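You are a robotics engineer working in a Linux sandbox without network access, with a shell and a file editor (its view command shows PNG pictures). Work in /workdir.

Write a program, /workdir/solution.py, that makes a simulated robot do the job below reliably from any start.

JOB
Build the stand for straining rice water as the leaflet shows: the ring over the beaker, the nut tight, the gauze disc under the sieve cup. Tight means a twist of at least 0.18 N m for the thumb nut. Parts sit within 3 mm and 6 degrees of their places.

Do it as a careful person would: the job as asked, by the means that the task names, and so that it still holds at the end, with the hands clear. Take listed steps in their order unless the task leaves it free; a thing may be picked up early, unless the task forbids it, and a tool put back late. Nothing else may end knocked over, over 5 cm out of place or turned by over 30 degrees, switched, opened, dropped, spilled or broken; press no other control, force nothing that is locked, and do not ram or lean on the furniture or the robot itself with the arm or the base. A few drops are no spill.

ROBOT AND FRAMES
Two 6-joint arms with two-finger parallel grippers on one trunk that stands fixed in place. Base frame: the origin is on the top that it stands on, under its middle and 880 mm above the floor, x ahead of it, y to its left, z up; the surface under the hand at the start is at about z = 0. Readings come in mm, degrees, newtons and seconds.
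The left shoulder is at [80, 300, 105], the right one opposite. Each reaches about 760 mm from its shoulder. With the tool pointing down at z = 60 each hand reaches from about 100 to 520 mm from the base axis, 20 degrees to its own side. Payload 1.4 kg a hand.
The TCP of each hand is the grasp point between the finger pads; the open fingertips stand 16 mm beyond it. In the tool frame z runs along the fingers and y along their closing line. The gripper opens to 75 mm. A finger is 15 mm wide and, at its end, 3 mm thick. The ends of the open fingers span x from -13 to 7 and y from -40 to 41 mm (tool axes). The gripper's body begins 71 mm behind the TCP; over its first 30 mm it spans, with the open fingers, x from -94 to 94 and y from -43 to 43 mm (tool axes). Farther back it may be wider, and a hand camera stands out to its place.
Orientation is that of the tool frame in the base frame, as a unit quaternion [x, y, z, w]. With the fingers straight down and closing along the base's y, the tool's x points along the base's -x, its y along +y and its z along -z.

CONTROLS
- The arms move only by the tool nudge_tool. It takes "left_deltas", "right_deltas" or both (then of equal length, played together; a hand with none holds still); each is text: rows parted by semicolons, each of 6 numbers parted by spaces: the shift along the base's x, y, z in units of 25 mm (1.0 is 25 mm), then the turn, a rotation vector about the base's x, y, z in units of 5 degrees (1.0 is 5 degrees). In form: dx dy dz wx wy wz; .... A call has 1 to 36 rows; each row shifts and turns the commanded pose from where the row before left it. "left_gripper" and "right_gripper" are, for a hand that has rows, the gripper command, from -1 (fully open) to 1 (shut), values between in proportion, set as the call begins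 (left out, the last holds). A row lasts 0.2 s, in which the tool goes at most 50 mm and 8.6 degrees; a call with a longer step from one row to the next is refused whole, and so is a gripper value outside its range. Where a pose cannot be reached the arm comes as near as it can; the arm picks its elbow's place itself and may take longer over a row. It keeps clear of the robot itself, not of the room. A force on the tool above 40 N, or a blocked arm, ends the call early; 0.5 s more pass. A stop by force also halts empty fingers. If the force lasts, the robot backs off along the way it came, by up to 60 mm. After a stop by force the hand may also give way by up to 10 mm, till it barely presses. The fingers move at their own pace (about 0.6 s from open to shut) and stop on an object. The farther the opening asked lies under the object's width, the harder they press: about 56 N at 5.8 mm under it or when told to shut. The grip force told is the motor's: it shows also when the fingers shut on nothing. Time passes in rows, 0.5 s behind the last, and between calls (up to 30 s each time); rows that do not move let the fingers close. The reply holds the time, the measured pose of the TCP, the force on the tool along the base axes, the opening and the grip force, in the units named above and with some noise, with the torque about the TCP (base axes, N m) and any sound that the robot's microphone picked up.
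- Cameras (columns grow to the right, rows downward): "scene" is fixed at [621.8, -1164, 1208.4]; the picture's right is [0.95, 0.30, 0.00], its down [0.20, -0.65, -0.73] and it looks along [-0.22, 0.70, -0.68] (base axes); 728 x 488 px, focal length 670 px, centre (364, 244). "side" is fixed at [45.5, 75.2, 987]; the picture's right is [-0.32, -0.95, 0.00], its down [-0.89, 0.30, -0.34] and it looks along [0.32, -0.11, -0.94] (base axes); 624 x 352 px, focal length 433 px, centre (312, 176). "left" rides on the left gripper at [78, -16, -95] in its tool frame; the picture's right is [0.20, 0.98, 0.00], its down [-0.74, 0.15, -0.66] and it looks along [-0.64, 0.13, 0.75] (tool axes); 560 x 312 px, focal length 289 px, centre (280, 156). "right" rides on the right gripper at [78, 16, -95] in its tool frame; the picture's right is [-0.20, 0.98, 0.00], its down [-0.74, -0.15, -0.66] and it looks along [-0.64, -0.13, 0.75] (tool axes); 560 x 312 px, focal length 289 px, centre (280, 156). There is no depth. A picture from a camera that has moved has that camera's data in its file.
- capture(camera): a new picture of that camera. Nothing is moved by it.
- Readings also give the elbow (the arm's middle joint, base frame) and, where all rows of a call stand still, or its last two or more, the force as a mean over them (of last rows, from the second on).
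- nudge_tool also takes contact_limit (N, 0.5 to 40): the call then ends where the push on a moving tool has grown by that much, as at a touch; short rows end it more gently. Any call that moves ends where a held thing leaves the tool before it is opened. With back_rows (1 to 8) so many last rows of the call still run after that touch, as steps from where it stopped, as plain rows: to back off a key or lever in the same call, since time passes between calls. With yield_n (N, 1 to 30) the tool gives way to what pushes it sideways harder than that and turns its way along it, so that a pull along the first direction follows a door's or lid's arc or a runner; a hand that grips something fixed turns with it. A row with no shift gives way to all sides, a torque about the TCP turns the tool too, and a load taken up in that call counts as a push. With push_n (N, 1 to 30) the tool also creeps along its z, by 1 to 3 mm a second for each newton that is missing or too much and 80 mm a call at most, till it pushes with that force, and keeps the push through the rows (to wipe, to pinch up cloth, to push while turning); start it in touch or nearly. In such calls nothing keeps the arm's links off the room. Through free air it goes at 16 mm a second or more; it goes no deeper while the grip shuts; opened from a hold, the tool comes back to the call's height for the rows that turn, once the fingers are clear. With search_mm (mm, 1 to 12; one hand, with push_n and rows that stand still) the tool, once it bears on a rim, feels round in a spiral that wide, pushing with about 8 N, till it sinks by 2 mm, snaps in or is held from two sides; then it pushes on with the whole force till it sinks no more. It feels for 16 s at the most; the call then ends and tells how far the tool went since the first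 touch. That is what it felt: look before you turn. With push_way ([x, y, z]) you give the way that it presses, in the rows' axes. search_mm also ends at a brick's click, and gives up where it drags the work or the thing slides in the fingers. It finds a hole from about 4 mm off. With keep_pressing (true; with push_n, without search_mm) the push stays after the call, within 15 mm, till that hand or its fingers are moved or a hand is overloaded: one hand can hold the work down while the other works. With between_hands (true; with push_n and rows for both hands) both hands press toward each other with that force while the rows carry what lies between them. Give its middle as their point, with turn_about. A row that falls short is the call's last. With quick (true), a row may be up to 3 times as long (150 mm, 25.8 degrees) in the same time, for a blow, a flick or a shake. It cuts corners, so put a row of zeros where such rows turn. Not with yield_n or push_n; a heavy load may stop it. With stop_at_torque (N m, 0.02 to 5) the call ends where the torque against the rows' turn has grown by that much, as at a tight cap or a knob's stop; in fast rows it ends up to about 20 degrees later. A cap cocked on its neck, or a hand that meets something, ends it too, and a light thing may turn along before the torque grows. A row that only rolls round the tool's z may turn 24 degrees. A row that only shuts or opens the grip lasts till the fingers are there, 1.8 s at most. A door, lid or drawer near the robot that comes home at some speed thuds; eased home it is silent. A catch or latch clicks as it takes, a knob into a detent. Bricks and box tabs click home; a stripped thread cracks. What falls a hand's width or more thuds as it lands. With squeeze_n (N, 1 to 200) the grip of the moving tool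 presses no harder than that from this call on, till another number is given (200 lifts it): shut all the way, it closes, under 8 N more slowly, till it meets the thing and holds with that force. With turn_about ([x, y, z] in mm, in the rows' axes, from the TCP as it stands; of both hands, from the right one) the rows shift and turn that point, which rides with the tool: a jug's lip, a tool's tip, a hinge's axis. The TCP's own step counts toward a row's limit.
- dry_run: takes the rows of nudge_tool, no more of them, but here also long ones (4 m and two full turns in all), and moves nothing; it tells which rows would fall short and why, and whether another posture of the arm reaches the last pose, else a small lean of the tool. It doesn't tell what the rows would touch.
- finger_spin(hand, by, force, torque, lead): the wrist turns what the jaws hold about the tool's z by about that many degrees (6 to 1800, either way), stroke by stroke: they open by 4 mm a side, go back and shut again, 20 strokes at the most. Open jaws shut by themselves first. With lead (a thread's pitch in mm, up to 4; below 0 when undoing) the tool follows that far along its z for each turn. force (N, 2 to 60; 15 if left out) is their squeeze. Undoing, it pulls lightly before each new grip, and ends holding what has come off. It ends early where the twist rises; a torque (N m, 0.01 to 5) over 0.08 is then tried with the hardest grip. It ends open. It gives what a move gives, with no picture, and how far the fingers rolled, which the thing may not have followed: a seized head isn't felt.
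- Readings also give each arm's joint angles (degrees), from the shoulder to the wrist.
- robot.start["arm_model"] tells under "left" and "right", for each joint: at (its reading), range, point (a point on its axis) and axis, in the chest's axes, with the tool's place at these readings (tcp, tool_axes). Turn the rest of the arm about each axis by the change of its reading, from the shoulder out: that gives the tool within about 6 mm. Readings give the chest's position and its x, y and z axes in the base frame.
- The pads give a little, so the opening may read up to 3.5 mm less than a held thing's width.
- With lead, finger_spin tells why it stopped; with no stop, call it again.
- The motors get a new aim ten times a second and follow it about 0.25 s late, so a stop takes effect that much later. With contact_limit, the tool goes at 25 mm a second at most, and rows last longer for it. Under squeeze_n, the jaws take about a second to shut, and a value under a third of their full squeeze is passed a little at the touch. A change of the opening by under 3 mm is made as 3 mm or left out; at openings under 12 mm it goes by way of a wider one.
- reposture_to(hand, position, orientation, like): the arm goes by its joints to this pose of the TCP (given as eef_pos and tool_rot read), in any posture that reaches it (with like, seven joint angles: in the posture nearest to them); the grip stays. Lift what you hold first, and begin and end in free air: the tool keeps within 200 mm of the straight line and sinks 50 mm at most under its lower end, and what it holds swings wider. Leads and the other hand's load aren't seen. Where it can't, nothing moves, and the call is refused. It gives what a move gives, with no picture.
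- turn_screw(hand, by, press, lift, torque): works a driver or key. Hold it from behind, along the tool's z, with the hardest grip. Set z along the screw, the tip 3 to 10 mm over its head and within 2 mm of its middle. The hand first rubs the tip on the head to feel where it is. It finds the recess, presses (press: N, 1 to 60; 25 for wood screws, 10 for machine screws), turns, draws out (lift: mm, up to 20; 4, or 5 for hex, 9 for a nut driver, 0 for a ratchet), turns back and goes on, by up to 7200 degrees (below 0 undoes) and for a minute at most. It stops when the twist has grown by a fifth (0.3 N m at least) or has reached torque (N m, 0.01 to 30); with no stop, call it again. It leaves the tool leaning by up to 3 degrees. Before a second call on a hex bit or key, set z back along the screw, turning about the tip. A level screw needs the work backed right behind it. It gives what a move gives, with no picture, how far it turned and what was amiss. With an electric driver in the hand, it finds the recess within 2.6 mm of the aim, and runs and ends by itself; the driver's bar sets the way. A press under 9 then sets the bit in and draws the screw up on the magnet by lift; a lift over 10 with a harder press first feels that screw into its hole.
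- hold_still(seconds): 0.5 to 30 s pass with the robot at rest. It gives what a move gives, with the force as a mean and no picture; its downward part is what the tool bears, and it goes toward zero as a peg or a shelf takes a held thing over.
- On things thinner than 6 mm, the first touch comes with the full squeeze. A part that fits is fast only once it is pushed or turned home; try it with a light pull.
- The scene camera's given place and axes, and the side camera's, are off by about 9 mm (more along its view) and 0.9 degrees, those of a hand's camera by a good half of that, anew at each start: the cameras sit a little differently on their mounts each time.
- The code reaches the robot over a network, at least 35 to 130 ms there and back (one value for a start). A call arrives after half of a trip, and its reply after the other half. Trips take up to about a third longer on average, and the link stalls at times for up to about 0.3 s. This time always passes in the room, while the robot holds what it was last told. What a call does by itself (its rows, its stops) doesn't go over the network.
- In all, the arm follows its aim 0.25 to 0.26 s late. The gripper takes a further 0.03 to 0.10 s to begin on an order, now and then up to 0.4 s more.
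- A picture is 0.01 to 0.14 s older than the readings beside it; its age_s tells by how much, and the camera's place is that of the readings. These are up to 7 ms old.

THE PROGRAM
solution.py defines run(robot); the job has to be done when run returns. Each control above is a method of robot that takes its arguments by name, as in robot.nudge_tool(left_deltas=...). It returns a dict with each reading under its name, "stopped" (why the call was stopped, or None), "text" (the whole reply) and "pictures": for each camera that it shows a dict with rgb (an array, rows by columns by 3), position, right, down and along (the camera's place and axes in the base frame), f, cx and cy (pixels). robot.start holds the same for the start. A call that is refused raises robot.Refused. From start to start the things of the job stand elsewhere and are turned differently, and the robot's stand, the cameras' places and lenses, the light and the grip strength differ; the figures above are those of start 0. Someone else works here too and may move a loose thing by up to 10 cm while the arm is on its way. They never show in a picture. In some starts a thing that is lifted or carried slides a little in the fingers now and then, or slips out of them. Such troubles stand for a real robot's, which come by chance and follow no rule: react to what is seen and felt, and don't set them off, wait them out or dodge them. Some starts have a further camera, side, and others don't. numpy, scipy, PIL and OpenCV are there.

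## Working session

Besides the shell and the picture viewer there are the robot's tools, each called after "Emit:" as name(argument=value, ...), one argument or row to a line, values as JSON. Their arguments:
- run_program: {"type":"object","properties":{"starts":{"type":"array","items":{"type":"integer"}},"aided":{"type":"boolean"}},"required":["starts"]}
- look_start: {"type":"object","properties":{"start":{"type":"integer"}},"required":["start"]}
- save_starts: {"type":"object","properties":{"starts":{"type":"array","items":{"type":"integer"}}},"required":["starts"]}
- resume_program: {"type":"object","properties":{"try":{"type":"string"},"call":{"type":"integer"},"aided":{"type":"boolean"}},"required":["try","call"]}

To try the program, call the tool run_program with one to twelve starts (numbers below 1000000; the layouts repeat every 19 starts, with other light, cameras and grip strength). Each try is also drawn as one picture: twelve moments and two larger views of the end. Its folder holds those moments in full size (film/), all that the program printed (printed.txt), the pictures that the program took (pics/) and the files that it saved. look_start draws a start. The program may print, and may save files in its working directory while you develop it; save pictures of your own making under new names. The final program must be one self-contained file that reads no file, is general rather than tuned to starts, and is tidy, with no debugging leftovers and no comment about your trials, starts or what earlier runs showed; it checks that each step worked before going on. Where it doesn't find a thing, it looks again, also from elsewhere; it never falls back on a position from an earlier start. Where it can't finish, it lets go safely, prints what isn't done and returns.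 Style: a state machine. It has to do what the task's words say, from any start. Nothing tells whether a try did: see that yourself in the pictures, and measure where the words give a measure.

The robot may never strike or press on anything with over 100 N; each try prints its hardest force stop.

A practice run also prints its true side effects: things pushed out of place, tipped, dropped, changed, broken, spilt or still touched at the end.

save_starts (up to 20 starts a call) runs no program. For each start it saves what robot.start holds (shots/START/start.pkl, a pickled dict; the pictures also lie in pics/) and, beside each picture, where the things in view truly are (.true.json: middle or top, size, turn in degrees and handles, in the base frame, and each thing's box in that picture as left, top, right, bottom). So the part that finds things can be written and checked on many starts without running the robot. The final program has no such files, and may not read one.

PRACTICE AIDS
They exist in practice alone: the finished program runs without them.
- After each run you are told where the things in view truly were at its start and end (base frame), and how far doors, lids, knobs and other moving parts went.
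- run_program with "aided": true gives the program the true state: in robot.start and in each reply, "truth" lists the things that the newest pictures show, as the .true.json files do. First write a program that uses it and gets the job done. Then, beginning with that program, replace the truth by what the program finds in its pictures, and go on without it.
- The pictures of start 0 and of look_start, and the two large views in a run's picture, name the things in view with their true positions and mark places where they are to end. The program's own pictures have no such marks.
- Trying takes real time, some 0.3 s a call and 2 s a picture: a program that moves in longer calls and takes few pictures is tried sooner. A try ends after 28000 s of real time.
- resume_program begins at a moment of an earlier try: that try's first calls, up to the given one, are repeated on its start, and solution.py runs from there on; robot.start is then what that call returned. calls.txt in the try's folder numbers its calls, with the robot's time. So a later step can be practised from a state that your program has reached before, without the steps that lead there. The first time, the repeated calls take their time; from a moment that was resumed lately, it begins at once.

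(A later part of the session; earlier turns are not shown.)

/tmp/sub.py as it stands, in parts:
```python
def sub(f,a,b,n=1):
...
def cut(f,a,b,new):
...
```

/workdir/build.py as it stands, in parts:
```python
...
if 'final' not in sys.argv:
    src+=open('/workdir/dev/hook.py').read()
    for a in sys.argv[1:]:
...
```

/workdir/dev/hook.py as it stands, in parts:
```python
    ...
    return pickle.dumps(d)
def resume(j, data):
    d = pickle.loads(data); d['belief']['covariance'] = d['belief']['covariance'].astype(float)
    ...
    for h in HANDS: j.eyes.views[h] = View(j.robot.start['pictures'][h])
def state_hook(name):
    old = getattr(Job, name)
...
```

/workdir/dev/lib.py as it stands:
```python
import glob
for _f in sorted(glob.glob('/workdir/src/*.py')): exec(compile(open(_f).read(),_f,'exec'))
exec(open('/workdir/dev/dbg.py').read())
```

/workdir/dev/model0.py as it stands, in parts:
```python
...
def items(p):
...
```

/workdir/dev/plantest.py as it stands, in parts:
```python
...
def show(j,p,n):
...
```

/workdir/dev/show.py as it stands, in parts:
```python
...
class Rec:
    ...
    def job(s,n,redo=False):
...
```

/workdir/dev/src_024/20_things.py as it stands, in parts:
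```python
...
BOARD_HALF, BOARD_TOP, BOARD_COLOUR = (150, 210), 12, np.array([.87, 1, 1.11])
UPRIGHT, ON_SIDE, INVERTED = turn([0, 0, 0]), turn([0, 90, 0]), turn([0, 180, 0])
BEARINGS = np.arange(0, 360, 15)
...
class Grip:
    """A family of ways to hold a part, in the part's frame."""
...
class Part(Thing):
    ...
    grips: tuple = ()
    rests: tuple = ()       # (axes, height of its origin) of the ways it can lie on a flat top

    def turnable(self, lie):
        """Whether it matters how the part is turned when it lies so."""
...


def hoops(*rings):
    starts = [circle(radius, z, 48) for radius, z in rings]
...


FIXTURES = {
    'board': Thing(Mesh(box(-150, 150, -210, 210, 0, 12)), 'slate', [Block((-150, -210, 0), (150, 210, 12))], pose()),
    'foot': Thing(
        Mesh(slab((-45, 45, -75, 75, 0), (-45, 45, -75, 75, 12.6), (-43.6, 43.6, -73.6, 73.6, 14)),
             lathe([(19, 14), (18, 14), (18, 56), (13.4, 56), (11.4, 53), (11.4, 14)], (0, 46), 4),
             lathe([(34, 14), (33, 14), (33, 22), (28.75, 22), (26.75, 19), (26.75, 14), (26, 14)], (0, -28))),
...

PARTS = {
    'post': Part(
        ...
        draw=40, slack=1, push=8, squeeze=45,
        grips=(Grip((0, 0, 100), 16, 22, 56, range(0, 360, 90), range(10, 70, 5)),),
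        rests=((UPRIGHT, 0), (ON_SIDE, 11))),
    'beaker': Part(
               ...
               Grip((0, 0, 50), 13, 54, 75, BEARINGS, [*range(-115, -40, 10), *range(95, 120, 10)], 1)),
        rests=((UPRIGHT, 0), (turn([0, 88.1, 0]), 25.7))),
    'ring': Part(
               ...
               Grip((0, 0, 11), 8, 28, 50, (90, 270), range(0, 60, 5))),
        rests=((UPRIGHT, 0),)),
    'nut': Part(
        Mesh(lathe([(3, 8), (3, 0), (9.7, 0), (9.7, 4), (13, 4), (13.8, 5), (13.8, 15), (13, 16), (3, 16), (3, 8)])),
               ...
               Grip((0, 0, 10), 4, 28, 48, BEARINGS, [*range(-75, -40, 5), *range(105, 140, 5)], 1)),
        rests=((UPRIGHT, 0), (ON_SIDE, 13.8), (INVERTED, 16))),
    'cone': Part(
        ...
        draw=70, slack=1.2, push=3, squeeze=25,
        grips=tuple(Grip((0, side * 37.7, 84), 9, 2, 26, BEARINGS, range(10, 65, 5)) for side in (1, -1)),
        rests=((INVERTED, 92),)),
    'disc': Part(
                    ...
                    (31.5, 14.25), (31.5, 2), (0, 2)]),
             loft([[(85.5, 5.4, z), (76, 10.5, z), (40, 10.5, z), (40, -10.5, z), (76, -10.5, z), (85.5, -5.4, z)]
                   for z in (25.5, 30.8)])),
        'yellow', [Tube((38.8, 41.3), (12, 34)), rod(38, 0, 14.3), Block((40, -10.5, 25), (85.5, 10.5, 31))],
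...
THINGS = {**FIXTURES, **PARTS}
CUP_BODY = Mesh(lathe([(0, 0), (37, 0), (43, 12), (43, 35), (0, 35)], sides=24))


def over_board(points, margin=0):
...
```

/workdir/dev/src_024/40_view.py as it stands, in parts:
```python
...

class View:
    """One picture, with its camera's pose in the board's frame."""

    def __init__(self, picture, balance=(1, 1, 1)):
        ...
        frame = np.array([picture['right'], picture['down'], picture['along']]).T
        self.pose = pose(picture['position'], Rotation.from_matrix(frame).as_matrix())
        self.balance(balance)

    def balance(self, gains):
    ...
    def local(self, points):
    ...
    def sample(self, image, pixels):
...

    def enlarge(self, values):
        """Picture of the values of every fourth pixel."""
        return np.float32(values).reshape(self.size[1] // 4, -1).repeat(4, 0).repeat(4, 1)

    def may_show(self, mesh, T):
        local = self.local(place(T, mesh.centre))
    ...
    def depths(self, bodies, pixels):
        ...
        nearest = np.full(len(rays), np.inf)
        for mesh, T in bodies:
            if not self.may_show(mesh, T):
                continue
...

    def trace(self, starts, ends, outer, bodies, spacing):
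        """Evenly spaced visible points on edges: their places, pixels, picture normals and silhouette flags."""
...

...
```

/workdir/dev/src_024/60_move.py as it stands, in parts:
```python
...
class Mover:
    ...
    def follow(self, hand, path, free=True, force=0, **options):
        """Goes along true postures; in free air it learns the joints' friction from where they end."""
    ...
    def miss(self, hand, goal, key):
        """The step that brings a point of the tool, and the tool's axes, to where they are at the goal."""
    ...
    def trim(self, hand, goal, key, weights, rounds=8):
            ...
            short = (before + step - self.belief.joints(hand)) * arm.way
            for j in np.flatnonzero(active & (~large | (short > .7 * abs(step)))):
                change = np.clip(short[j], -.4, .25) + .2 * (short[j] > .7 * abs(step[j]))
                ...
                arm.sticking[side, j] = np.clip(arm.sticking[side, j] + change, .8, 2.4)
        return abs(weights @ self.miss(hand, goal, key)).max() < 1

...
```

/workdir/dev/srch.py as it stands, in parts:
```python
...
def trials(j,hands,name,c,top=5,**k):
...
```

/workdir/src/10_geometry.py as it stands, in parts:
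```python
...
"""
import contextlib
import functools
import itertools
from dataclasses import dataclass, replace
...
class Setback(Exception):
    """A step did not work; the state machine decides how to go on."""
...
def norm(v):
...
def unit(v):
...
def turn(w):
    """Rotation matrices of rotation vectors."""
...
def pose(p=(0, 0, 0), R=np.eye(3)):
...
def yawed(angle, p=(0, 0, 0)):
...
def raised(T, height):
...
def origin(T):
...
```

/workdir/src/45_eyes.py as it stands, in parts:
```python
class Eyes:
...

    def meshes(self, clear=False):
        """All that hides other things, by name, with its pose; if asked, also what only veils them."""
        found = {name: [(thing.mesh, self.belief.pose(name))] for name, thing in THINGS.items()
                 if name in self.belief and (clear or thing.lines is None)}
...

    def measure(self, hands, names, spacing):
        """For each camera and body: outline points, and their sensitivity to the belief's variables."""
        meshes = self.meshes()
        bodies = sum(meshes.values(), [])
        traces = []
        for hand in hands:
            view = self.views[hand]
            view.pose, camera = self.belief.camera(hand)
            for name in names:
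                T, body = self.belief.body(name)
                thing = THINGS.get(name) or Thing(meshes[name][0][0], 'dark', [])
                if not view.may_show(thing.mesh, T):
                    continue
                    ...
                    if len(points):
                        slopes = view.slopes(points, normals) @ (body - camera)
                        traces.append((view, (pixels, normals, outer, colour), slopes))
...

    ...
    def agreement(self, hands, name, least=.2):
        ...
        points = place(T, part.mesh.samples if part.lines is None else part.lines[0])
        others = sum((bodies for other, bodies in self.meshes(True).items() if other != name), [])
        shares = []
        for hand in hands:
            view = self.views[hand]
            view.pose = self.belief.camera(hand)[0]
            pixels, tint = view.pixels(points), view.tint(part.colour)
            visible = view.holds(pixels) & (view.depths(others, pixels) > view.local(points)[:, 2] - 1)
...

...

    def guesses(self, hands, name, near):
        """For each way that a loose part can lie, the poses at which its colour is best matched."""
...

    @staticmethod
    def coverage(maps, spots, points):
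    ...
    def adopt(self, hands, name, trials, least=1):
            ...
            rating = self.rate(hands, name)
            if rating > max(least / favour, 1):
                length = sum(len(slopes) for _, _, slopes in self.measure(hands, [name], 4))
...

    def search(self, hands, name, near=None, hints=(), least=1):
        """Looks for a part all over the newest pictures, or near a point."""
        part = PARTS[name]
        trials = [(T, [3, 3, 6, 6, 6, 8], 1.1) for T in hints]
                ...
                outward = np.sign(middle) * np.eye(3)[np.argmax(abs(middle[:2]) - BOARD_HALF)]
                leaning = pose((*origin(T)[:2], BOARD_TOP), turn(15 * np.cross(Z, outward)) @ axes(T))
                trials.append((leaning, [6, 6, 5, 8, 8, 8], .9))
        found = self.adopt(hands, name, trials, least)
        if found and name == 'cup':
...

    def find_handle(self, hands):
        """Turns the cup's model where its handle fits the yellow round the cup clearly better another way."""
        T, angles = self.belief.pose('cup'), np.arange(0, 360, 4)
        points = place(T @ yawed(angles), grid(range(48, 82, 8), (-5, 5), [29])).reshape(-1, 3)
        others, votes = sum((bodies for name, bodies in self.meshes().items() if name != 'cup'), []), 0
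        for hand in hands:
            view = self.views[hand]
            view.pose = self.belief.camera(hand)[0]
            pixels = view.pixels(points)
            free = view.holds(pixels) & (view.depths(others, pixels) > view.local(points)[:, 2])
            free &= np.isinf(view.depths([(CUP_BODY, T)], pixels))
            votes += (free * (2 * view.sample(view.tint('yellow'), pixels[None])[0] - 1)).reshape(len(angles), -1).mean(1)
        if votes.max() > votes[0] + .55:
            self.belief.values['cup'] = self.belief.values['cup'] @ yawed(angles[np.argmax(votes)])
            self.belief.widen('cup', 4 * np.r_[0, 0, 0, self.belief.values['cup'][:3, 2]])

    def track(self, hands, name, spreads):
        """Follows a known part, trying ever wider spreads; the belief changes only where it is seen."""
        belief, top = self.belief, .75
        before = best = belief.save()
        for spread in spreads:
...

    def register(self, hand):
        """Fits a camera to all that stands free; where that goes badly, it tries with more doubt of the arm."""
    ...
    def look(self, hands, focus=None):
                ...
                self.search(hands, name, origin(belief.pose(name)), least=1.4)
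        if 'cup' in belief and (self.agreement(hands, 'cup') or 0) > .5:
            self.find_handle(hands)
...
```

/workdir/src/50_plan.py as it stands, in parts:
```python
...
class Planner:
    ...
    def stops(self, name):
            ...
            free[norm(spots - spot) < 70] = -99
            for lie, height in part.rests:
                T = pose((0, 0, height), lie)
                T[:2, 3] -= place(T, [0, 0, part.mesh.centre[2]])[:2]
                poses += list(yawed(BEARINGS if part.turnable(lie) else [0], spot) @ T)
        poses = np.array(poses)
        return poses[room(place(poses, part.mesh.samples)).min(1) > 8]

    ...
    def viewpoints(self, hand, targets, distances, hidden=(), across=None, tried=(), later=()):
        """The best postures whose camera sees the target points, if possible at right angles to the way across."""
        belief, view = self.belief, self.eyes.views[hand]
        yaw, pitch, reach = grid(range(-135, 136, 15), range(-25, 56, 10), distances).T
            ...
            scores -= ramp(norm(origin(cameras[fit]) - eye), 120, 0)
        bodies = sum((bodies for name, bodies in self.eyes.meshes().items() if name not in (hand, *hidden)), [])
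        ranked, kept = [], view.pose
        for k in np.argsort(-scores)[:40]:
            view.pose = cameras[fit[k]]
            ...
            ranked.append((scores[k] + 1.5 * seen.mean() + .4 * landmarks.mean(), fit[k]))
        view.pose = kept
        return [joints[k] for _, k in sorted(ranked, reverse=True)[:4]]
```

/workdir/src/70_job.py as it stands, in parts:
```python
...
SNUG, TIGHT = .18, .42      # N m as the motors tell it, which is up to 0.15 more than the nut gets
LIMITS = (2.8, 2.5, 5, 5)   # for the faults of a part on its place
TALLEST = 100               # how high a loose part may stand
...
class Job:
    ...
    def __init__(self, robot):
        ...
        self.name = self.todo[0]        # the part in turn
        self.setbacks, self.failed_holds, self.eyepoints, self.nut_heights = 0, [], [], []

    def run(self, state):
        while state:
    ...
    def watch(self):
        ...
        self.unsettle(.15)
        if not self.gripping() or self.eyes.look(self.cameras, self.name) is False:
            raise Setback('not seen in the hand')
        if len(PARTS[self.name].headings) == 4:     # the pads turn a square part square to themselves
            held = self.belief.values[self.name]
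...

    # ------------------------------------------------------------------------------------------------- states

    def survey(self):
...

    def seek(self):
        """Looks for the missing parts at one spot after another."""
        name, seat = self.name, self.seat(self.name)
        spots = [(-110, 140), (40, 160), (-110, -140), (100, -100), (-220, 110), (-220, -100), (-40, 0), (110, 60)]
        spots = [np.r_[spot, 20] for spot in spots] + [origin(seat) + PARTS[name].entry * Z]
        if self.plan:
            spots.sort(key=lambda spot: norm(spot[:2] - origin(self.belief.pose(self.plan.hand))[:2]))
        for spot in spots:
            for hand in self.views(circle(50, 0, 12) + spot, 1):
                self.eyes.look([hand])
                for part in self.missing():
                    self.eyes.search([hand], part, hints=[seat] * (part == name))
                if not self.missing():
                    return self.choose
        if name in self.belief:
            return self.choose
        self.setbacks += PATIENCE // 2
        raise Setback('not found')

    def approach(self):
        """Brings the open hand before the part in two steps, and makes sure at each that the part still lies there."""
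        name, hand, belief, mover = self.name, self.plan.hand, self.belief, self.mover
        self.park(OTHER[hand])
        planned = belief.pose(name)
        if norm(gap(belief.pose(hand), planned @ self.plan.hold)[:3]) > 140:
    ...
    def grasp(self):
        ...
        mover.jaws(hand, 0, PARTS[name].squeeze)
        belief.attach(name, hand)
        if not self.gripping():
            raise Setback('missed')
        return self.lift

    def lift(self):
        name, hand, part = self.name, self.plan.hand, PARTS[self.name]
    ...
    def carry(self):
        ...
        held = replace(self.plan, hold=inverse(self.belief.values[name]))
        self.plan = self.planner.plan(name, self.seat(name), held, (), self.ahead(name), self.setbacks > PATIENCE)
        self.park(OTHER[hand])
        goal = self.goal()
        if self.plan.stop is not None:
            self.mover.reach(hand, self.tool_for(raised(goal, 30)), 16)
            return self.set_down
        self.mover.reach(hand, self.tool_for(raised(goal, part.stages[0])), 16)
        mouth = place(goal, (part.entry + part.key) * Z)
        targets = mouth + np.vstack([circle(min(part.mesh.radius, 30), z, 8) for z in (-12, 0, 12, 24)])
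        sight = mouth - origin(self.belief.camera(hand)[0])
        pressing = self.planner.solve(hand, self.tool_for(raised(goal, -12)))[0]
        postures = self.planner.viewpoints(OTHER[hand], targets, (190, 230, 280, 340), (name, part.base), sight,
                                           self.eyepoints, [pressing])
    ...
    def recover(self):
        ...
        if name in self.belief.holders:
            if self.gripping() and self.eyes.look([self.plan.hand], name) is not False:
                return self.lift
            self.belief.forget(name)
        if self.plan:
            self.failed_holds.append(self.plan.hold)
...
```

```bash
cd /workdir; rm -rf dev/src_026; cp -r src dev/src_026; export OMP_NUM_THREADS=1 OPENBLAS_NUM_THREADS=1; sed -n 1,17p src/10_geometry.py; cat dev/sub.py; cat > /tmp/e.py <<'E'
exec(open('/workdir/dev/sub.py').read())
# trim learns the sliding friction too
cut('60','''            for j in np.flatnonzero(active & (~large | (short > .7 * abs(step)))):''','''        return abs(weights @ self.miss(hand, goal, key)).max() < 1''',
'''            for j in np.flatnonzero(active):
                at, lead, stuck = (int(arm.way[j] > 0), j), abs(arm.lead()[j]), short[j] > .7 * abs(step[j])
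                if stuck or not large[j]:
                    change = (np.clip(short[j], -.4, .25) + .2 * stuck) / lead / arm.sliding[at]
                    arm.sticking[at] = np.clip(arm.sticking[at] + change, .8, 2.4)
                else:
                    arm.sliding[at] = np.clip(arm.sliding[at] + .7 * min(short[j], .2) / lead, .4, 2.2)
''')
sub('10','import contextlib\n','import contextlib\nimport copy\n')
sub('40','''        self.pose = pose(picture['position'], Rotation.from_matrix(frame).as_matrix())
''','''        self.pose = pose(picture['position'], Rotation.from_matrix(frame).as_matrix())
        self.sensitivity, self.screens = 0, []      # screens hid things when the picture was taken
''')
sub('40','''        for mesh, T in bodies:
            if not self.may_show''','''        for mesh, T in bodies + self.screens:
            if not self.may_show''')
sub('40','''    def enlarge(self, values):
        """Picture of the values of every fourth pixel."""
        return np.float32(values).reshape(self.size[1] // 4, -1).repeat(4, 0).repeat(4, 1)

''','')
sub('40','''    def trace(self,''','''    def depth_map(self, bodies):
        """Coarse picture of the bodies' depths."""
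        depths = self.depths(bodies, grid(range(2, self.size[1], 4), range(2, self.size[0], 4))[:, ::-1])
        return np.float32(np.minimum(depths, FAR)).reshape(self.size[1] // 4, -1).repeat(4, 0).repeat(4, 1)

    def trace(self,''')
sub('40','''

class View:''','''FAR = 9999


class View:''')
sub('45','''    def meshes(self, clear=False):
        """All that hides other things, by name, with its pose; if asked, also what only veils them."""
''','''    def view(self, camera):
        """A hand's newest picture, with the camera's place as it is now believed; or a picture that was kept."""
        if isinstance(camera, View):
            return camera
        view = self.views[camera]
        view.pose, view.sensitivity = self.belief.camera(camera)
        return view

    def keep(self, hand):
        """A hand's newest picture, for use after the hand has moved on."""
        view = copy.copy(self.view(hand))
        view.sensitivity, view.screens = 0, self.meshes()[hand]
        return view

    def bodies(self, *without, clear=False):
        return [body for name, bodies in self.meshes(clear).items() if name not in without for body in bodies]

    def meshes(self, clear=False):
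        """All that hides other things, by name, with its pose; if asked, also what only veils them."""
''')
sub('45','''        meshes = self.meshes()
        bodies = sum(meshes.values(), [])
        traces = []
        for hand in hands:
            view = self.views[hand]
            view.pose, camera = self.belief.camera(hand)
''','''        meshes, bodies, traces = self.meshes(), self.bodies(), []
        for view in map(self.view, hands):
''')
sub('45','@ (body - camera)','@ (body - view.sensitivity)')
sub('45','''        others = sum((bodies for other, bodies in self.meshes(True).items() if other != name), [])
        shares = []
        for hand in hands:
            view = self.views[hand]
            view.pose = self.belief.camera(hand)[0]
''','''        others, shares = self.bodies(name, clear=True), []
        for view in map(self.view, hands):
''')
sub('45','''        view = self.views[hand]
        view.pose = self.belief.camera(hand)[0]
        points = grid(range(-140, 141, 10), range(-200, 201, 10), [BOARD_TOP])
        pixels = view.pixels(points)
        free = view.holds(pixels) & (view.depths(sum(self.meshes().values(), []), pixels) > view.local(points)[:, 2] - 1)
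''','''        view, points = self.view(hand), grid(range(-140, 141, 10), range(-200, 201, 10), [BOARD_TOP])
        pixels = view.pixels(points)
        free = view.holds(pixels) & (view.depths(self.bodies(), pixels) > view.local(points)[:, 2] - 1)
''')
cut('45','    def guesses(self','    @staticmethod','''    def colour_maps(self, hands, name):
        """For each picture: where it shows a part's colour that no other thing explains, and the others' depths."""
        part, maps = PARTS[name], []
        unlike = [other for other, thing in THINGS.items() if thing.colour != part.colour]
        for view in map(self.view, hands):
            explained = np.float32(view.depth_map(self.bodies(name, *unlike)) < FAR)
            tint = view.tint(part.colour) * (1 - cv2.dilate(explained, np.ones((5, 5))))
            if part.lines is not None:
                tint = cv2.GaussianBlur(cv2.dilate(tint, np.ones((3, 3))), (0, 0), 1)
            maps.append((view, tint, view.depth_map(self.bodies(name, 'board'))))
        return maps

    @staticmethod
    def likely_spots(maps, part, near):
        """The spots on the top, the board and the foot near which a part's colour shows."""
        spots = grid(np.arange(-300, 180, 4), np.arange(-280, 300, 4), [0])
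        spots = spots if near is None else spots[norm(spots[:, :2] - near[:2]) < 130]
        spots[:, 2] = BOARD_TOP * over_board(spots)
        spots[FIXTURES['foot'].bulk[0].distance(place(inverse(FIXTURES['foot'].home), spots)) <= 0, 2] += 14
        spots = spots[FIXTURES['holder'].bulk[0].distance(spots - origin(FIXTURES['holder'].home)) > 3]
        likely, levels = np.zeros(len(spots), bool), np.outer([min(part.mesh.centre[2], 20), part.mesh.centre[2] * 1.6], Z)
        for view, tint, _ in maps:
            pixels, haze = view.pixels(spots + levels[:, None]), cv2.blur(tint, (int(part.mesh.radius),) * 2)
            likely |= (view.holds(pixels, -15) & (view.sample(haze, pixels) > .06)).any(0)
        return spots[likely]

    def guesses(self, hands, name, near, leaning=False):
        """For each way that a loose part can lie, or else lean, the poses at which its colour is best matched."""
        part, maps, guesses = PARTS[name], self.colour_maps(hands, name), []
        spots, ways = self.likely_spots(maps, part, near), unit(circle(1, 0))
        inner = part.mesh.samples[:48] if part.lines is None else part.lines[0][::3]
        for lie in part.rests if len(spots) else ():
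            lies, found = part.leanings(lie) if leaning else part.lies(lie), []
            for T in lies:
                points = place(T, inner)
                halo = ways * ((place(T, part.mesh.corners) @ ways.T).max(0) + 9)[:, None] + Z * points[:, 2].mean()
                scores = self.coverage(maps, spots, points) - .6 * self.coverage(maps, spots, halo)
                for _ in range(1 if len(lies) > 1 else 4):
                    best = np.argmax(scores)
                    found.append((scores[best], pose(spots[best]) @ T))
                    scores[norm(spots - spots[best]) < (25 if part.lines is None else 7)] = -1
            found.sort(key=lambda guess: -guess[0])
            count = 12 if leaning else 4 if part.mesh.radius > 30 else 24
            guesses += [T for score, T in found[:count] if score > max(.1, found[0][0] / 2)]
        return guesses

''')
sub('45','''    def search(self, hands, name, near=None, hints=(), least=1):
        """Looks for a part all over the newest pictures, or near a point."""
''','''    def search(self, hands, name, near=None, hints=(), least=1, leaning=False):
        """Looks for a part all over the pictures, or near a point; if asked, also leaning on something."""
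''')
sub('45','''                leaning = pose((*origin(T)[:2], BOARD_TOP), turn(15 * np.cross(Z, outward)) @ axes(T))
                trials.append((leaning, [6, 6, 5, 8, 8, 8], .9))
''','''                overhanging = pose((*origin(T)[:2], BOARD_TOP), turn(15 * np.cross(Z, outward)) @ axes(T))
                trials.append((overhanging, [6, 6, 5, 8, 8, 8], .9))
        if leaning:
            askew = [moved(T, np.r_[5 * Z, lean]) for T in hints for lean in circle(18, 0, 6)]
            trials += [(T, [6, 6, 6, 9, 9, 9], .92) for T in askew + self.guesses(hands, name, near, True)]
''')
cut('45','    def find_handle(self','    def track(self','''    def find_handle(self, hands):
        """Turns the cup's model where its handle covers clearly more of the yellow round the cup another way."""
        T, angles = self.belief.pose('cup'), np.arange(0, 360, 1.5)
        handles, areas = place(T @ yawed(angles), CUP_HANDLE.reshape(-1, 3)), np.zeros(len(angles))
        for view in map(self.view, hands):
            body = cv2.dilate(np.float32(view.depth_map([(CUP_BODY, T)]) < FAR), np.ones((5, 5)))
            votes = (2 * view.tint('yellow') - 1) * (1 - body)
            others = cv2.erode(view.depth_map(self.bodies('cup', *FIXTURES)), np.ones((5, 5)))
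            for i, (pixels, depths) in enumerate(zip(view.pixels(handles), view.local(handles)[..., 2])):
                if depths.min() > 20:
                    outline = cv2.convexHull(np.int32(pixels * 16))
                    covered = cv2.fillConvexPoly(np.zeros(votes.shape, np.uint8), outline, 1, shift=4) > 0
                    areas[i] += votes[covered & (others > depths.max())].sum() * (depths.mean() / view.focal) ** 2
        angle = wrap(angles[np.argmax(areas)])
        if areas.max() > areas[0] + min(40 + 12 * abs(angle), 400):
            self.belief.values['cup'] = self.belief.values['cup'] @ yawed(angle)
            self.belief.widen('cup', 2 * np.r_[0, 0, 0, self.belief.values['cup'][:3, 2]])
            self.fit(hands, ['cup'])

''')
cut('45','''        if 'cup' in belief and (self.agreement(hands, 'cup') or 0) > .5:''','@@END','''        seen = self.follow(hands, focus) if focus in belief and self.agreement(hands, focus) is not None else None
        if 'cup' in belief and (self.agreement(hands, 'cup') or 0) > .5:
            self.find_handle(hands)
        return seen
''') if False else None
s=open('/workdir/src/45_eyes.py').read(); i=s.index("        if 'cup' in belief and (self.agreement(hands, 'cup') or 0) > .5:")
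s=s[:i]+'''        seen = self.follow(hands, focus) if focus in belief and self.agreement(hands, focus) is not None else None
        if 'cup' in belief and (self.agreement(hands, 'cup') or 0) > .5:
            self.find_handle(hands)
        return seen
'''
open('/workdir/src/45_eyes.py','w').write(s)
sub('45','''    def register(self, hand):''','''    def follow(self, hands, name):
        """Finds a known part again: near where it was, or else farther off or swung round between the pads."""
        if name not in self.belief.holders:
            return self.track(hands, name, ([.7, .7, .2, .3, .3, 1], [3, 3, 2, 3, 3, 5])) or self.search(hands, name)
        swings = pose(10 * Z, turn(np.outer([-45, -30, -15, 15, 30, 45], Y))) @ pose(-10 * Z)
        return (self.track(hands, name, ([.4, .4, .4, .7, .7, .7], [3, 1, 3, 3, 8, 3], [8, 2, 8, 6, 20, 6]))
                or self.adopt(hands, name, [(T, [6, 2, 6, 4, 8, 4], 1) for T in swings @ self.belief.values[name]]))

    def register(self, hand):''')
# parts
cut('20','''    rests: tuple = ()''','def hoops','''    rests: tuple = (UPRIGHT,)       # its axes in each way that it can lie on a flat top

    def grounded(self, lies):
        """The poses with these axes in which the part touches the ground, with its middle over the origin."""
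        T = pose(R=lies)
        T[:, :2, 3] = -place(T, self.mesh.centre[2] * Z)[:, :2]
        T[:, 2, 3] = -place(T, self.mesh.corners)[..., 2].min(1)
        return T

    def lies(self, rest):
        """The poses of a rest at all bearings that make a difference."""
        yaws = BEARINGS if len(self.headings) or abs(rest[2, 2]) < .9 else [0]
        return self.grounded(turn(np.outer(yaws, Z)) @ rest)

    def leanings(self, rest, count=150):
        """Poses spread evenly over all the ways in which the part may lean from a rest."""
        size, way, yaw = (np.outer(np.arange(count) + .5, [.8192, .6710, .5497]) % 1).T
        leans = np.c_[np.cos(2 * np.pi * way), np.sin(2 * np.pi * way), 0 * way] * 50 * np.sqrt(size)[:, None]
        return self.grounded(turn(np.outer(360 * yaw, Z)) @ turn(leans) @ rest)


''')
sub('20',"rests=((UPRIGHT, 0), (ON_SIDE, 11))),","rests=(UPRIGHT, ON_SIDE)),")
sub('20',"rests=((UPRIGHT, 0), (turn([0, 88.1, 0]), 25.7))),","rests=(UPRIGHT, turn([0, 88.1, 0]))),")
sub('20',"rests=((UPRIGHT, 0), (ON_SIDE, 13.8), (INVERTED, 16))),","rests=(UPRIGHT, ON_SIDE, INVERTED)),")
sub('20',"rests=((INVERTED, 92),)),","rests=(turn([0, 59, 0]), ON_SIDE)),")
s=open('/workdir/src/20_things.py').read(); s=s.replace(",\n        rests=((UPRIGHT, 0),)),","),"); open('/workdir/src/20_things.py','w').write(s)
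sub('20','''             loft([[(85.5, 5.4, z), (76, 10.5, z), (40, 10.5, z), (40, -10.5, z), (76, -10.5, z), (85.5, -5.4, z)]
                   for z in (25.5, 30.8)])),''','''             CUP_HANDLE),''')
sub('20','''CUP_BODY = Mesh(lathe([(0, 0), (37, 0), (43, 12), (43, 35), (0, 35)], sides=24))
''','')
sub('20','''PARTS = {''','''CUP_BODY = Mesh(lathe([(0, 0), (37, 0), (42, 12), (42, 34), (0, 34)], sides=24))
CUP_HANDLE = loft([[(85.5, 5.4, z), (76, 10.5, z), (40, 10.5, z), (40, -10.5, z), (76, -10.5, z), (85.5, -5.4, z)]
                   for z in (25.5, 30.8)])

PARTS = {''')
sub('50','''            for lie, height in part.rests:
                T = pose((0, 0, height), lie)
                T[:2, 3] -= place(T, [0, 0, part.mesh.centre[2]])[:2]
                poses += list(yawed(BEARINGS if part.turnable(lie) else [0], spot) @ T)
        poses = np.array(poses)
''','''            poses += [pose(spot) @ part.lies(rest) for rest in part.rests]
        poses = np.concatenate(poses)
''')
sub('50','''        bodies = sum((bodies for name, bodies in self.eyes.meshes().items() if name not in (hand, *hidden)), [])
        ranked, kept = [], view.pose
''','''        bodies, ranked = self.eyes.bodies(hand, *hidden), []
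''')
sub('50','''        view.pose = kept
''','')
sub('50','belief, view = self.belief, self.eyes.views[hand]','belief, view = self.belief, copy.copy(self.eyes.views[hand])')
E
python3 /tmp/e.py; grep -n "turnable\|enlarge\|\.rests" src/*.py dev/*.py | cut -c1-120; cat dev/cupturn.py
```

```text
"""Builds the stand for straining rice water.

Lengths are in mm, angles in degrees. All planning is done in the frame of the parts board. A Kalman filter
fits outline models to the hand cameras' pictures and so tracks the parts and the errors of the arms. A state
machine takes the parts in the leaflet's order, and checks each step before it goes on.
"""
import contextlib
import functools
import itertools
from dataclasses import dataclass, replace

import cv2
import numpy as np
from scipy.spatial.transform import Rotation

RAD = np.pi / 180
HANDS = ('left', 'right')
def sub(f,a,b,n=1):
    f='/workdir/'+f if f.startswith('dev') else next(iter(__import__('glob').glob('/workdir/src/%s*'%f)))
    s=open(f).read(); assert a in s,(f,a); assert n==0 or s.count(a)==1,('many',a); open(f,'w').write(s.replace(a,b))
def cut(f,a,b,new):
    f='/workdir/'+f if f.startswith('dev') else next(iter(__import__('glob').glob('/workdir/src/%s*'%f)))
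    s=open(f).read(); i=s.index(a); j=s.index(b,i+1) if b else len(s); open(f,'w').write(s[:i]+new+s[j:])
src/45_eyes.py:200:        for lie in part.rests if len(spots) else ():
src/50_plan.py:195:            poses += [pose(spot) @ part.lies(rest) for rest in part.rests]
dev/plantest.py:18:            if x['tilt']>60: R_=turn({4:183,15:179,18:16}[s]*Z)@PARTS[n].rests[1][0]
import pickle,glob,numpy as np,sys
for d in sorted(sum((glob.glob('/workdir/runs/%s*'%a) for a in sys.argv[1:]),[])):
    try: calls=pickle.load(open(d+'/calls.pkl','rb'))[0]
    except Exception: continue
    last=None; out=[]
    if not isinstance(calls,list) or len(calls[0])!=3: continue
    for i,c in enumerate(calls):
        r=c[2]
        if not isinstance(r,dict) or not r.get('truth'): continue
        t=r['truth']; t=t['things'] if isinstance(t,dict) else t
        b=[x for x in t if x['name']=='strainer parts board']
        for x in t:
            if x['name']=='sieve cup' and 201<x['centre'][2]<205:
                if last is None or abs(x['yaw']-last)>.5: out.append('%d:%d'%(i,x['yaw'])); last=x['yaw']
    if out: print(d[-11:],len(calls),' '.join(out))
```

```bash
cd /workdir; export OMP_NUM_THREADS=1 OPENBLAS_NUM_THREADS=1; cat > /tmp/e.py <<'E'
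exec(open('/workdir/dev/sub.py').read())
sub('dev/plantest.py','PARTS[n].rests[1][0]','PARTS[n].rests[1]')
cut('70','''    def seek(self):''','''    def approach(self):''','''    def seek(self):
        """Looks for the missing parts at one spot after another. One that was lost may now lean on something."""
        name, seat, kept = self.name, self.seat(self.name), []
        lost = self.plan is not None and name not in self.belief
        spots = [(-110, 140), (40, 160), (-110, -140), (100, -100), (-220, 110), (-220, -100), (-40, 0), (110, 60)]
        spots = [np.r_[spot, 20] for spot in spots] + [origin(seat) + PARTS[name].entry * Z]
        if lost:
            spots.sort(key=lambda spot: norm(spot[:2] - origin(self.belief.pose(self.plan.hand))[:2]))
        for spot in spots:
            for hand in self.views(circle(50, 0, 12) + spot, 1):
                self.eyes.look([hand])
                kept.append(self.eyes.keep(hand))
                for part in self.missing():
                    self.eyes.search([hand], part, hints=[seat] * (part == name))
                if lost and name not in self.belief and len(kept) > 1:
                    self.eyes.search(kept[-3:], name, hints=[seat], least=.8, leaning=True)
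                if lost and name in self.belief and self.examine() or not self.missing():
                    return self.choose
        if name in self.belief:
            return self.choose
        self.setbacks += PATIENCE // 2
        raise Setback('not found')

''')
sub('70','''    # ------------------------------------------------------------------------------------------------- states
''','''    def examine(self):
        """Finds the part in turn anew from two sides, however it lies; tells whether it is there."""
        name, T, kept = self.name, self.belief.pose(self.name), []
        self.belief.forget(name)
        for hand in itertools.islice(self.views(place(T, PARTS[name].mesh.samples[:24]), 2), 2):
            self.eyes.look([hand])
            kept.append(self.eyes.keep(hand))
        return self.eyes.search(kept, name, origin(T), [T], leaning=True)

    # ------------------------------------------------------------------------------------------------- states
''')
sub('45','''            if rating > max(least / favour, 1):''','''            if rating > max(least / favour, min(least, 1)):''')
sub('70','''        self.plan = self.planner.plan(name, self.seat(name), held, (), self.ahead(name), self.setbacks > PATIENCE)
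''','''        aside = self.setbacks > PATIENCE or self.fumbles > 2
        self.plan = self.planner.plan(name, self.seat(name), held, (), self.ahead(name), aside)
''')
sub('70','''        self.setbacks, self.failed_holds, self.eyepoints, self.nut_heights = 0, [], [], []
''','''        self.setbacks, self.failed_holds, self.eyepoints, self.nut_heights = 0, [], [], []
        self.fumbles = 0        # setbacks with the present hold
''')
sub('70','''        belief.attach(name, hand)
''','''        belief.attach(name, hand)
        self.fumbles = 0
''')
sub('70','''            if self.gripping() and self.eyes.look([self.plan.hand], name) is not False:
                return self.lift
            self.belief.forget(name)
''','''            if self.gripping():
                self.fumbles += 1
                return self.lift
            self.belief.forget(name)
''')
sub('70','''        if not self.gripping() or self.eyes.look(self.cameras, self.name) is False:
            raise Setback('not seen in the hand')
''','''        if not self.gripping():
            raise Setback('no longer in the hand')
        if self.eyes.look(self.cameras, self.name) is False and self.fumbles <= 2:
            raise Setback('not seen in the hand')
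''')
sub('70','LIMITS = (2.8, 2.5, 5, 5)','LIMITS = (2.8, 2.5, 5, 4)')
sub('20','''        grips=(Grip((0, 0, 100), 16, 22, 56, range(0, 360, 90), range(10, 70, 5)),),''',
'''        grips=(Grip((0, 0, 100), 16, 22, 56, range(0, 360, 90), range(10, 70, 5)),
               Grip((0, 0, 90), 7, 22, 50, range(0, 360, 90), range(40, 145, 10), 1)),''')
sub('20','''        grips=tuple(Grip((0, side * 37.7, 84), 9, 2, 26, BEARINGS, range(10, 65, 5)) for side in (1, -1)),''',
'''        grips=(*(Grip((0, side * 37.7, 84), 9, 2, 26, BEARINGS, range(10, 80, 5)) for side in (1, -1)),
               Grip((0, 0, 12), 6, 11, 40, BEARINGS, range(90, 160, 10), 1)),''')
E
python3 /tmp/e.py; grep -n "def adopt" -A16 src/45_eyes.py; grep -n "def gripping" -A4 src/70_job.py
cat > dev/handle.py <<'E'
exec(open('/workdir/dev/show.py').read().split("if __name__")[0])
import time
for run in sum((sorted(glob.glob('/workdir/runs/%s_*'%a)) for a in sys.argv[1:]),[]):
    R=Rec(run); out=[]
    for n in R.snaps:
        t=n.get('truth',{}).get('sieve cup')
        if not t or 'cup' not in n['after'][0] or (n['focus'] not in ('cup','lid') and n is not R.snaps[-1] and n is not R.snaps[-2]): continue
        j=R.job(n); B=inverse(j.belief.values['base'])
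        if t['call']<n['call']-1 or (j.eyes.agreement(n['hands'],'cup') or 0)<=.5: continue
        a=wrap(heading(j.belief.pose('cup'))-t['yaw']); j.eyes.find_handle(n['hands']); b=wrap(heading(j.belief.pose('cup'))-t['yaw'])
        out.append('%.0f'%a+('>%.0f'%b if abs(a-b)>.01 else ''))
    print(os.path.basename(run),' '.join(out))
E
python3 build.py; time python3 dev/handle.py 026 025
```

```text
231:    def adopt(self, hands, name, trials, least=1):
232-        """Tries poses for a part, each with a spread and a favour, and keeps the one that explains most, if any fits."""
233-        belief, top = self.belief, 0
234-        before = best = belief.save()
235-        for T, spread, favour in trials:
236-            belief.restore(before)
237-            belief.reset(name, T, spread)
238-            rating = self.rate(hands, name)
239-            if rating > max(least / favour, min(least, 1)):
240-                length = sum(len(slopes) for _, _, slopes in self.measure(hands, [name], 4))
241-                score = rating * length ** .6 * favour * (1 if tilt(T) < 45 else .87)
242-                if score > top:
243-                    top, best = score, belief.save()
244-        belief.restore(best)
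245-        return best is not before
246-
247-    def search(self, hands, name, near=None, hints=(), least=1, leaning=False):
99:    def gripping(self):
100-        width = self.plan.grip.width
101-        return max(width - 5, .5) < self.arms[self.plan.hand].width < width + 5
102-
103-    def over_place(self):
2325 lines
026_start31 0 -0 0 0 0 -0 -0 -1 -1 0 -0 -1 -1 -0 -0 -0 -0 -0 -1 -1
026_start32 -0 -0 -1 -1 -1 -0 -0 -0 -1 -0 -1 -0 0 0 0 0 1 0
026_start33 9 8 9 -6 -6 -6 -6 -6 -6 -5>-1 -5 -5>-0 -5 -4 -4 -4
026_start34 0 0 -0 0 0 0 0 0 -0 -0 0 0 -0 -1 -0 0 -0 -0 -0 -0 -0 -0
026_start36 0 0 0 0 0 0 0 -0 1 -0 -0 -1 -0 -1 -1 -1 -1 -1 -1 -1 -0 -0
026_start37 -1
025_start19 0 0 0 0 0 1 0 -0 -1 -0 -0 -1 0 0 0 0 0 0 0 -0
025_start23 0 0 -0 0 0 0 0 0 -1 -1 -0 -0 -1 -0 -0 -0 -0 -0 0 0 0 -0
025_start24 0 -0 -0 -0 -0 -0 -0 -1 -0 -0 -1 -0 0 -1 -0 -1 -1 -1 -1 -1 -1
025_start27 -0 -0 8 7 -1 -1 -0 -1 0 -0 -0 0 0 -0 -0 -0 -0
025_start29 1 1 1 1 -0 0 -0 -0 -0 -0 -0 -0 -0
025_start30 0 0 0 -1 -1 -1 -1 -1 -1 -0 -0 -0 -0 -0 -0 -0
real	0m24.138s
user	0m22.978s
sys	0m0.830s
```

```bash
cd /workdir; export OMP_NUM_THREADS=1 OPENBLAS_NUM_THREADS=1; cat > dev/handle2.py <<'E'
exec(open('/workdir/dev/show.py').read().split("if __name__")[0])
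src=open('/workdir/src/45_eyes.py').read().replace("        if areas.max() > areas[0] +","        LAST[:]=[angle,areas.max()-areas[0],areas.max()]\n        if areas.max() > areas[0] +")
LAST=[]; exec(src)
for run in sum((sorted(glob.glob('/workdir/runs/%s_*'%a)) for a in sys.argv[1:]),[]):
    R=Rec(run); out=[]
    for n in R.snaps:
        t=n.get('truth',{}).get('sieve cup')
        if not t or 'cup' not in n['after'][0] : continue
        j=R.job(n); B=inverse(j.belief.values['base'])
        if t['call']<n['call']-1 or (j.eyes.agreement(n['hands'],'cup') or 0)<=.5: continue
        a=wrap(heading(j.belief.pose('cup'))-t['yaw']); j.eyes.find_handle(n['hands'])
        if LAST[1]>25 or 3<abs(a)<15 and n['focus'] in ('cup','lid'): out.append('%s%.0f%+.0f:%.0f/%.0f'%('' if abs(wrap(a+LAST[0]))<abs(a) else '!',a,*LAST))
    print(os.path.basename(run)[-7:],' '.join(out[:24]))
E
python3 dev/handle2.py 026 025
```

```text
start31 !1-3:48/354 !0+3:27/50 !0-6:45/40 !0-4:72/115 !-1-2:35/438 !-1-2:38/447
start32 !1-2:46/1077 !1-3:96/432 !1-3:125/473 !0-4:95/450 !1-3:35/234 !1-3:79/405 !1-2:48/359 !0-2:32/302 !-0-2:43/800 !0-2:26/740
start33 6-6:103/324 3-2:27/169 3-4:219/762 2-4:116/343 !2-6:115/144 !2-4:74/303 !2-4:122/340 1-2:33/91 !13+33:270/0 12-8:84/11 12-12:337/648 12-8:189/358 !1+12:84/9 !1+16:115/0 !1+10:44/0 9-9:134/43 9-9:85/58 9-8:98/34 9-8:64/44 !9+177:110/0 !8-171:74/0 !9+52:37/2 -6+3:27/94 !-6+72:53/0
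start34 !-0-3:35/107 !0+129:53/0 !0+126:30/0 !0+120:30/0 !-0-2:31/359 !-1-2:40/401 !-0-2:49/433 !0-2:54/587 !-0-2:31/462
start36 !0-3:59/440 !0-2:45/405 !1-2:37/432 !-1-2:30/516
start37 !0-2:46/700 !0-2:31/350 !-0-2:51/470 !120+4:29/0 4-6:70/207 2-3:46/225 !1-3:38/121 !121+4:28/0 -3+4:34/29
start19 !1-3:75/418 !1-3:61/418 !1-3:30/260 !1-3:79/381 !0-4:38/58 !0-4:47/16 !0-9:86/65 !-0-2:43/711 !-1-2:32/754 !0-2:48/865 !0-2:33/526 !0-2:29/526
start23 !0-2:37/848 !-0-2:33/726
start24 !0-2:35/366 !0-2:32/304 !1-3:43/269 !1-3:42/293 1-2:29/269 !-1-2:31/613
start27 !0-3:28/349 !0-3:51/332 !1-3:34/305 !8+0:0/0 !7+0:0/0 !-0-2:31/709
start29 !-0+2:38/434 !-0+4:58/430 !-0+4:64/422 !-1+3:66/406 !-0+4:123/579 !-0+4:136/625 !-0+4:131/612 !-0+4:143/604 !-0+4:135/595 59-66:501/0 -18+10:78/0 -17+16:45/2 -17+16:198/177 -17+8:29/0 !-0-2:37/859
start30 !-1-2:28/791 !1+80:149/0 !1+80:192/0 !-0-2:43/638
```

```bash
cd /workdir; export OMP_NUM_THREADS=1 OPENBLAS_NUM_THREADS=1; cat > dev/handle3.py <<'E'
exec(open('/workdir/dev/show.py').read().split("if __name__")[0])
for run in sum((sorted(glob.glob('/workdir/runs/%s_*'%a)) for a in sys.argv[1:]),[]):
    R=Rec(run); out=[]
    for n in R.snaps:
        t=n.get('truth',{}).get('sieve cup')
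        if not t or 'cup' not in n['after'][0] : continue
        j=R.job(n); b=j.belief; H=n['hands']
        if t['call']<n['call']-1 or (j.eyes.agreement(H,'cup') or 0)<=.5: continue
        a=wrap(heading(b.pose('cup'))-t['yaw']); before=b.save(); res=[]
        if abs(a)>15: continue
        for angle in (0,-8,-4,4,8):
            b.restore(before); b.values['cup']=b.values['cup']@yawed(angle); b.widen('cup',1.5*np.r_[0,0,0,b.values['cup'][:3,2]])
            m=j.eyes.fit(H,['cup']); res.append((m,wrap(heading(b.pose('cup'))-t['yaw'])))
        m,e=max(res); g=m/res[0][0]-1
        if g>.015 and abs(e-a)>1.5 or abs(a)>3 and n['focus'] in ('cup','lid'): out.append('%s%.0f>%.0f:%.0f'%('' if abs(e)<abs(a) else '!',a,e,100*g))
    print(os.path.basename(run)[-7:],' '.join(out[:40]))
E
python3 dev/handle3.py 026 & python3 dev/handle3.py 025; wait
```

```text
start31 !0>-3:5 !0>-7:4 !0>-7:4
start32 !-0>-8:4 !0>-4:4
start33 3>-0:9 3>-1:9 1>-0:2 13>2:51 12>4:13 12>1:79 12>1:47 9>3:8 9>3:6 9>2:7 9>1:6 !9>13:2 8>1:1 9>1:2 -6>-1:3 -6>-3:1 !-6>-10:2 -6>-1:4 -6>-1:2 -6>-2:2 -5>-1:5 -5>-1:8 -5>-0:15 -5>-1:11 -4>-0:12 -4>-1:4 -4>-0:5
start34 !0>-3:2 !0>4:2 !-0>-4:5
start36 !-0>8:2
start37 !0>-4:2 -2>1:4
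start19 !0>-7:2 !0>-7:4
start23 !0>4:2 !0>8:3 !0>-3:2 !0>4:2 !-0>-4:2 !-0>4:4
start24 !1>-8:2 !0>-4:5 !1>-6:2
start27 !8>12:1 7>4:1 !-0>8:3
start29 !-0>-3:2 !-0>4:3
start30 !-0>8:2 !-0>-8:6 !1>9:10 !1>-8:7 !1>5:2 !0>-4:4
```

```bash
cd /workdir; export OMP_NUM_THREADS=1 OPENBLAS_NUM_THREADS=1; cat > /tmp/e.py <<'E'
exec(open('/workdir/dev/sub.py').read())
cut('45','    def find_handle(self','    def track(self','''    def handle_areas(self, hands, angles):
        """For each turn of the cup, how much more yellow than other colours its handle would cover, in square mm."""
        T, areas = self.belief.pose('cup'), np.zeros(len(angles))
        handles = place(T @ yawed(angles), CUP_HANDLE.reshape(-1, 3))
        for view in map(self.view, hands):
            body = cv2.dilate(np.float32(view.depth_map([(CUP_BODY, T)]) < FAR), np.ones((5, 5)))
            votes = (2 * view.tint('yellow') - 1) * (1 - body)
            others = cv2.erode(view.depth_map(self.bodies('cup', *FIXTURES)), np.ones((5, 5)))
            for i, (pixels, depths) in enumerate(zip(view.pixels(handles), view.local(handles)[..., 2])):
                if depths.min() > 20:
                    outline = cv2.convexHull(np.int32(pixels * 16))
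                    covered = cv2.fillConvexPoly(np.zeros(votes.shape, np.uint8), outline, 1, shift=4) > 0
                    areas[i] += votes[covered & (others > depths.max())].sum() * (depths.mean() / view.focal) ** 2
        return areas

    def find_handle(self, hands):
        """Turns the cup's model to where its handle is; a small turn has to suit both the colour and the outline."""
        belief, angles = self.belief, wrap(np.arange(0, 360, 1.5))
        areas = self.handle_areas(hands, angles)
        gains = areas - areas[0] - np.where(abs(angles) < 15, 25, 350)
        if gains.max() > 0:
            before, angle = belief.save(), angles[np.argmax(gains)]
            needed = 1.03 * self.fit(hands, ['cup']) if abs(angle) < 15 else 0
            belief.restore(before)
            belief.values['cup'] = belief.values['cup'] @ yawed(angle)
            belief.widen('cup', 2 * np.r_[0, 0, 0, belief.values['cup'][:3, 2]])
            if self.fit(hands, ['cup']) < needed:
                belief.restore(before)

''')
sub('dev/handle.py',''' or (n['focus'] not in ('cup','lid') and n is not R.snaps[-1] and n is not R.snaps[-2])''','')
sub('dev/handle.py',"""        out.append('%.0f'%a+('>%.0f'%b if abs(a-b)>.01 else ''))""","""        if abs(a-b)>.01 or abs(a)>3 and n['focus'] in ('cup','lid'): out.append('%.0f'%a+('>%.0f'%b if abs(a-b)>.01 else ''))""")
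E
python3 /tmp/e.py; python3 dev/handle.py 026 & python3 dev/handle.py 025 024; wait
```

```text
026_start31 0>-5
026_start32 
026_start33 3>-0 3>-1 13>2 12>4 12>0 12>1 9>2 9>1 9>2 9>2 9 8 9 -6 -6 -6 -6 -6 -6 -5>-1 -5>-1 -5>-0 -5>-1 -4
026_start34 
026_start36 
026_start37 120>126
025_start19 
025_start23 
025_start24 
025_start27 8 7
025_start29 59>45 -17>-1 -17>-10
025_start30 
024_start11 -5>8 9>5 5 4>0 3
024_start3 11 11 -5>-0 -5>-1 -4>-1 -3>-1
024_start4 -9>-4 -3>-6
024_start5 0>-7
024_start7 
024_start9 9 9 9 9
```

```bash
cd /workdir; export OMP_NUM_THREADS=1 OPENBLAS_NUM_THREADS=1; cat > /tmp/e.py <<'E'
exec(open('/workdir/dev/sub.py').read())
sub('70','''        targets = mouth + np.vstack([circle(min(part.mesh.radius, 30), z, 8) for z in (-12, 0, 12, 24)])
''','''        targets = mouth + np.vstack([circle(min(part.mesh.radius, 30), z, 8) for z in (-12, 0, 12, 24)])
        if name == 'cup':
            targets = np.vstack([targets, place(raised(goal, part.stages[-1]), CUP_HANDLE[1])])
''')
sub('70','''        if self.plan.stop is not None:
            return self.choose
        if (self.faults''','''        if self.plan.stop is not None:
            return self.choose
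        if name == 'cup' and self.eyes.handle_areas(cameras, [0]) < 250:
            for hand in self.views(place(self.belief.pose(name), CUP_HANDLE[1]), 1):
                self.eyes.look([hand], name)
        if (self.faults''')
E
python3 /tmp/e.py
cat > dev/cp.py <<'E'
"""job at a checkpoint of a run"""
exec(open('/workdir/dev/show.py').read().split("if __name__")[0])
np.set_printoptions(precision=1,suppress=True,linewidth=200)
_h=open('/workdir/dev/hook.py').read(); exec(_h[_h.index('def resume('):_h.index('def state_hook')])
class Dummy:
    Refused=RuntimeError
def at(run,call,state=None):
    start,P,T=pickle.load(open('/workdir/runs/%s/points.pkl'%run,'rb')); r=Dummy(); r.start=start; j=Job(r)
    k=max(c for c in P if c<=call); resume(j,P[k][1]); return j,P[k][0],k
E
cat > dev/rt.py <<'E'
exec(open('/workdir/dev/cp.py').read())
import time
for run,call in (('026_start34',208),('026_start34',211),('026_start34',214),('026_start34',747),('026_start33',461),('025_start23',600),('025_start30',465),('025_start30',442)):
    j,st,k=at(run,call); n=j.name; p=j.plan; h=p.hand
    if n in j.belief.holders: goal=j.tool_for(raised(j.goal(),30 if p.stop is not None else PARTS[n].stages[0]))
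    else: goal=backed(j.belief.pose(n)@p.hold,40)
    q,m=j.planner.solve(h,goal); d=j.planner.clearance(h); room=d(np.array([j.belief.joints(h),q]))
    t=time.time()
    try: r=len(j.planner.route(h,q))
    except NoWay: r='none'
    print(run,call,st,n,h,j.belief.joints(h).round(),q.round(),np.sort(room,1)[:,:3].round().tolist(),np.argsort(room,1)[:,:3].tolist(),room.shape[1],r,'%.0fs'%(time.time()-t))
E
python3 dev/rt.py
```

```text
026_start34 208 recover nut right [ 33.  50.  51.  55.  72. -35.] [ 62.  33.  78.  39.  84. -10.] [[6.0, 9.0, 9.0], [30.0, 39.0, 42.0]] [[24, 21, 1], [9, 1, 8]] 37 none 13s
026_start34 211 recover nut right [ 33.  52.  42.  63.  72. -35.] [ 62.  33.  78.  39.  84. -10.] [[-2.0, 7.0, 20.0], [30.0, 39.0, 42.0]] [[24, 1, 21], [9, 1, 8]] 37 none 15s
026_start34 214 recover nut right [ 33.  55.  33.  71.  72. -35.] [ 62.  33.  78.  39.  84. -10.] [[-7.0, 4.0, 26.0], [30.0, 39.0, 42.0]] [[24, 1, 21], [9, 1, 8]] 37 none 14s
026_start34 747 recover cup right [ 34.   5. 115.  30.  85.  -8.] [ 68.  47.  52.  53. 102.  23.] [[10.0, 11.0, 11.0], [7.0, 30.0, 36.0]] [[26, 27, 24], [34, 9, 1]] 35 4 13s
026_start33 461 recover disc right [61. 54. 43. 52. 91.  2.] [ 44.  25.  49.  76.  81. -14.] [[8.0, 25.0, 25.0], [21.0, 25.0, 43.0]] [[1, 9, 3], [26, 1, 25]] 36 4 12s
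025_start23 600 recover cup right [ 29.   2. 118.  32.  81. -15.] [ 68.  35.  71.  45. 100.  19.] [[11.0, 12.0, 12.0], [11.0, 30.0, 42.0]] [[26, 24, 27], [34, 9, 8]] 35 4 10s
025_start30 465 recover nut left [ 22.  34.  76.  49.  77. -31.] [23. 14. 66. 77. 88. -5.] [[-4.0, -3.0, 2.0], [21.0, 32.0, 33.0]] [[22, 18, 24], [20, 22, 19]] 37 none 19s
025_start30 442 approach nut left [ 20.  30.  60.  69.  75. -35.] [ 21.  32.  75.  53.  75. -35.] [[2.0, 15.0, 21.0], [-1.0, 0.0, 1.0]] [[24, 23, 22], [24, 22, 21]] 38 3 7s
```

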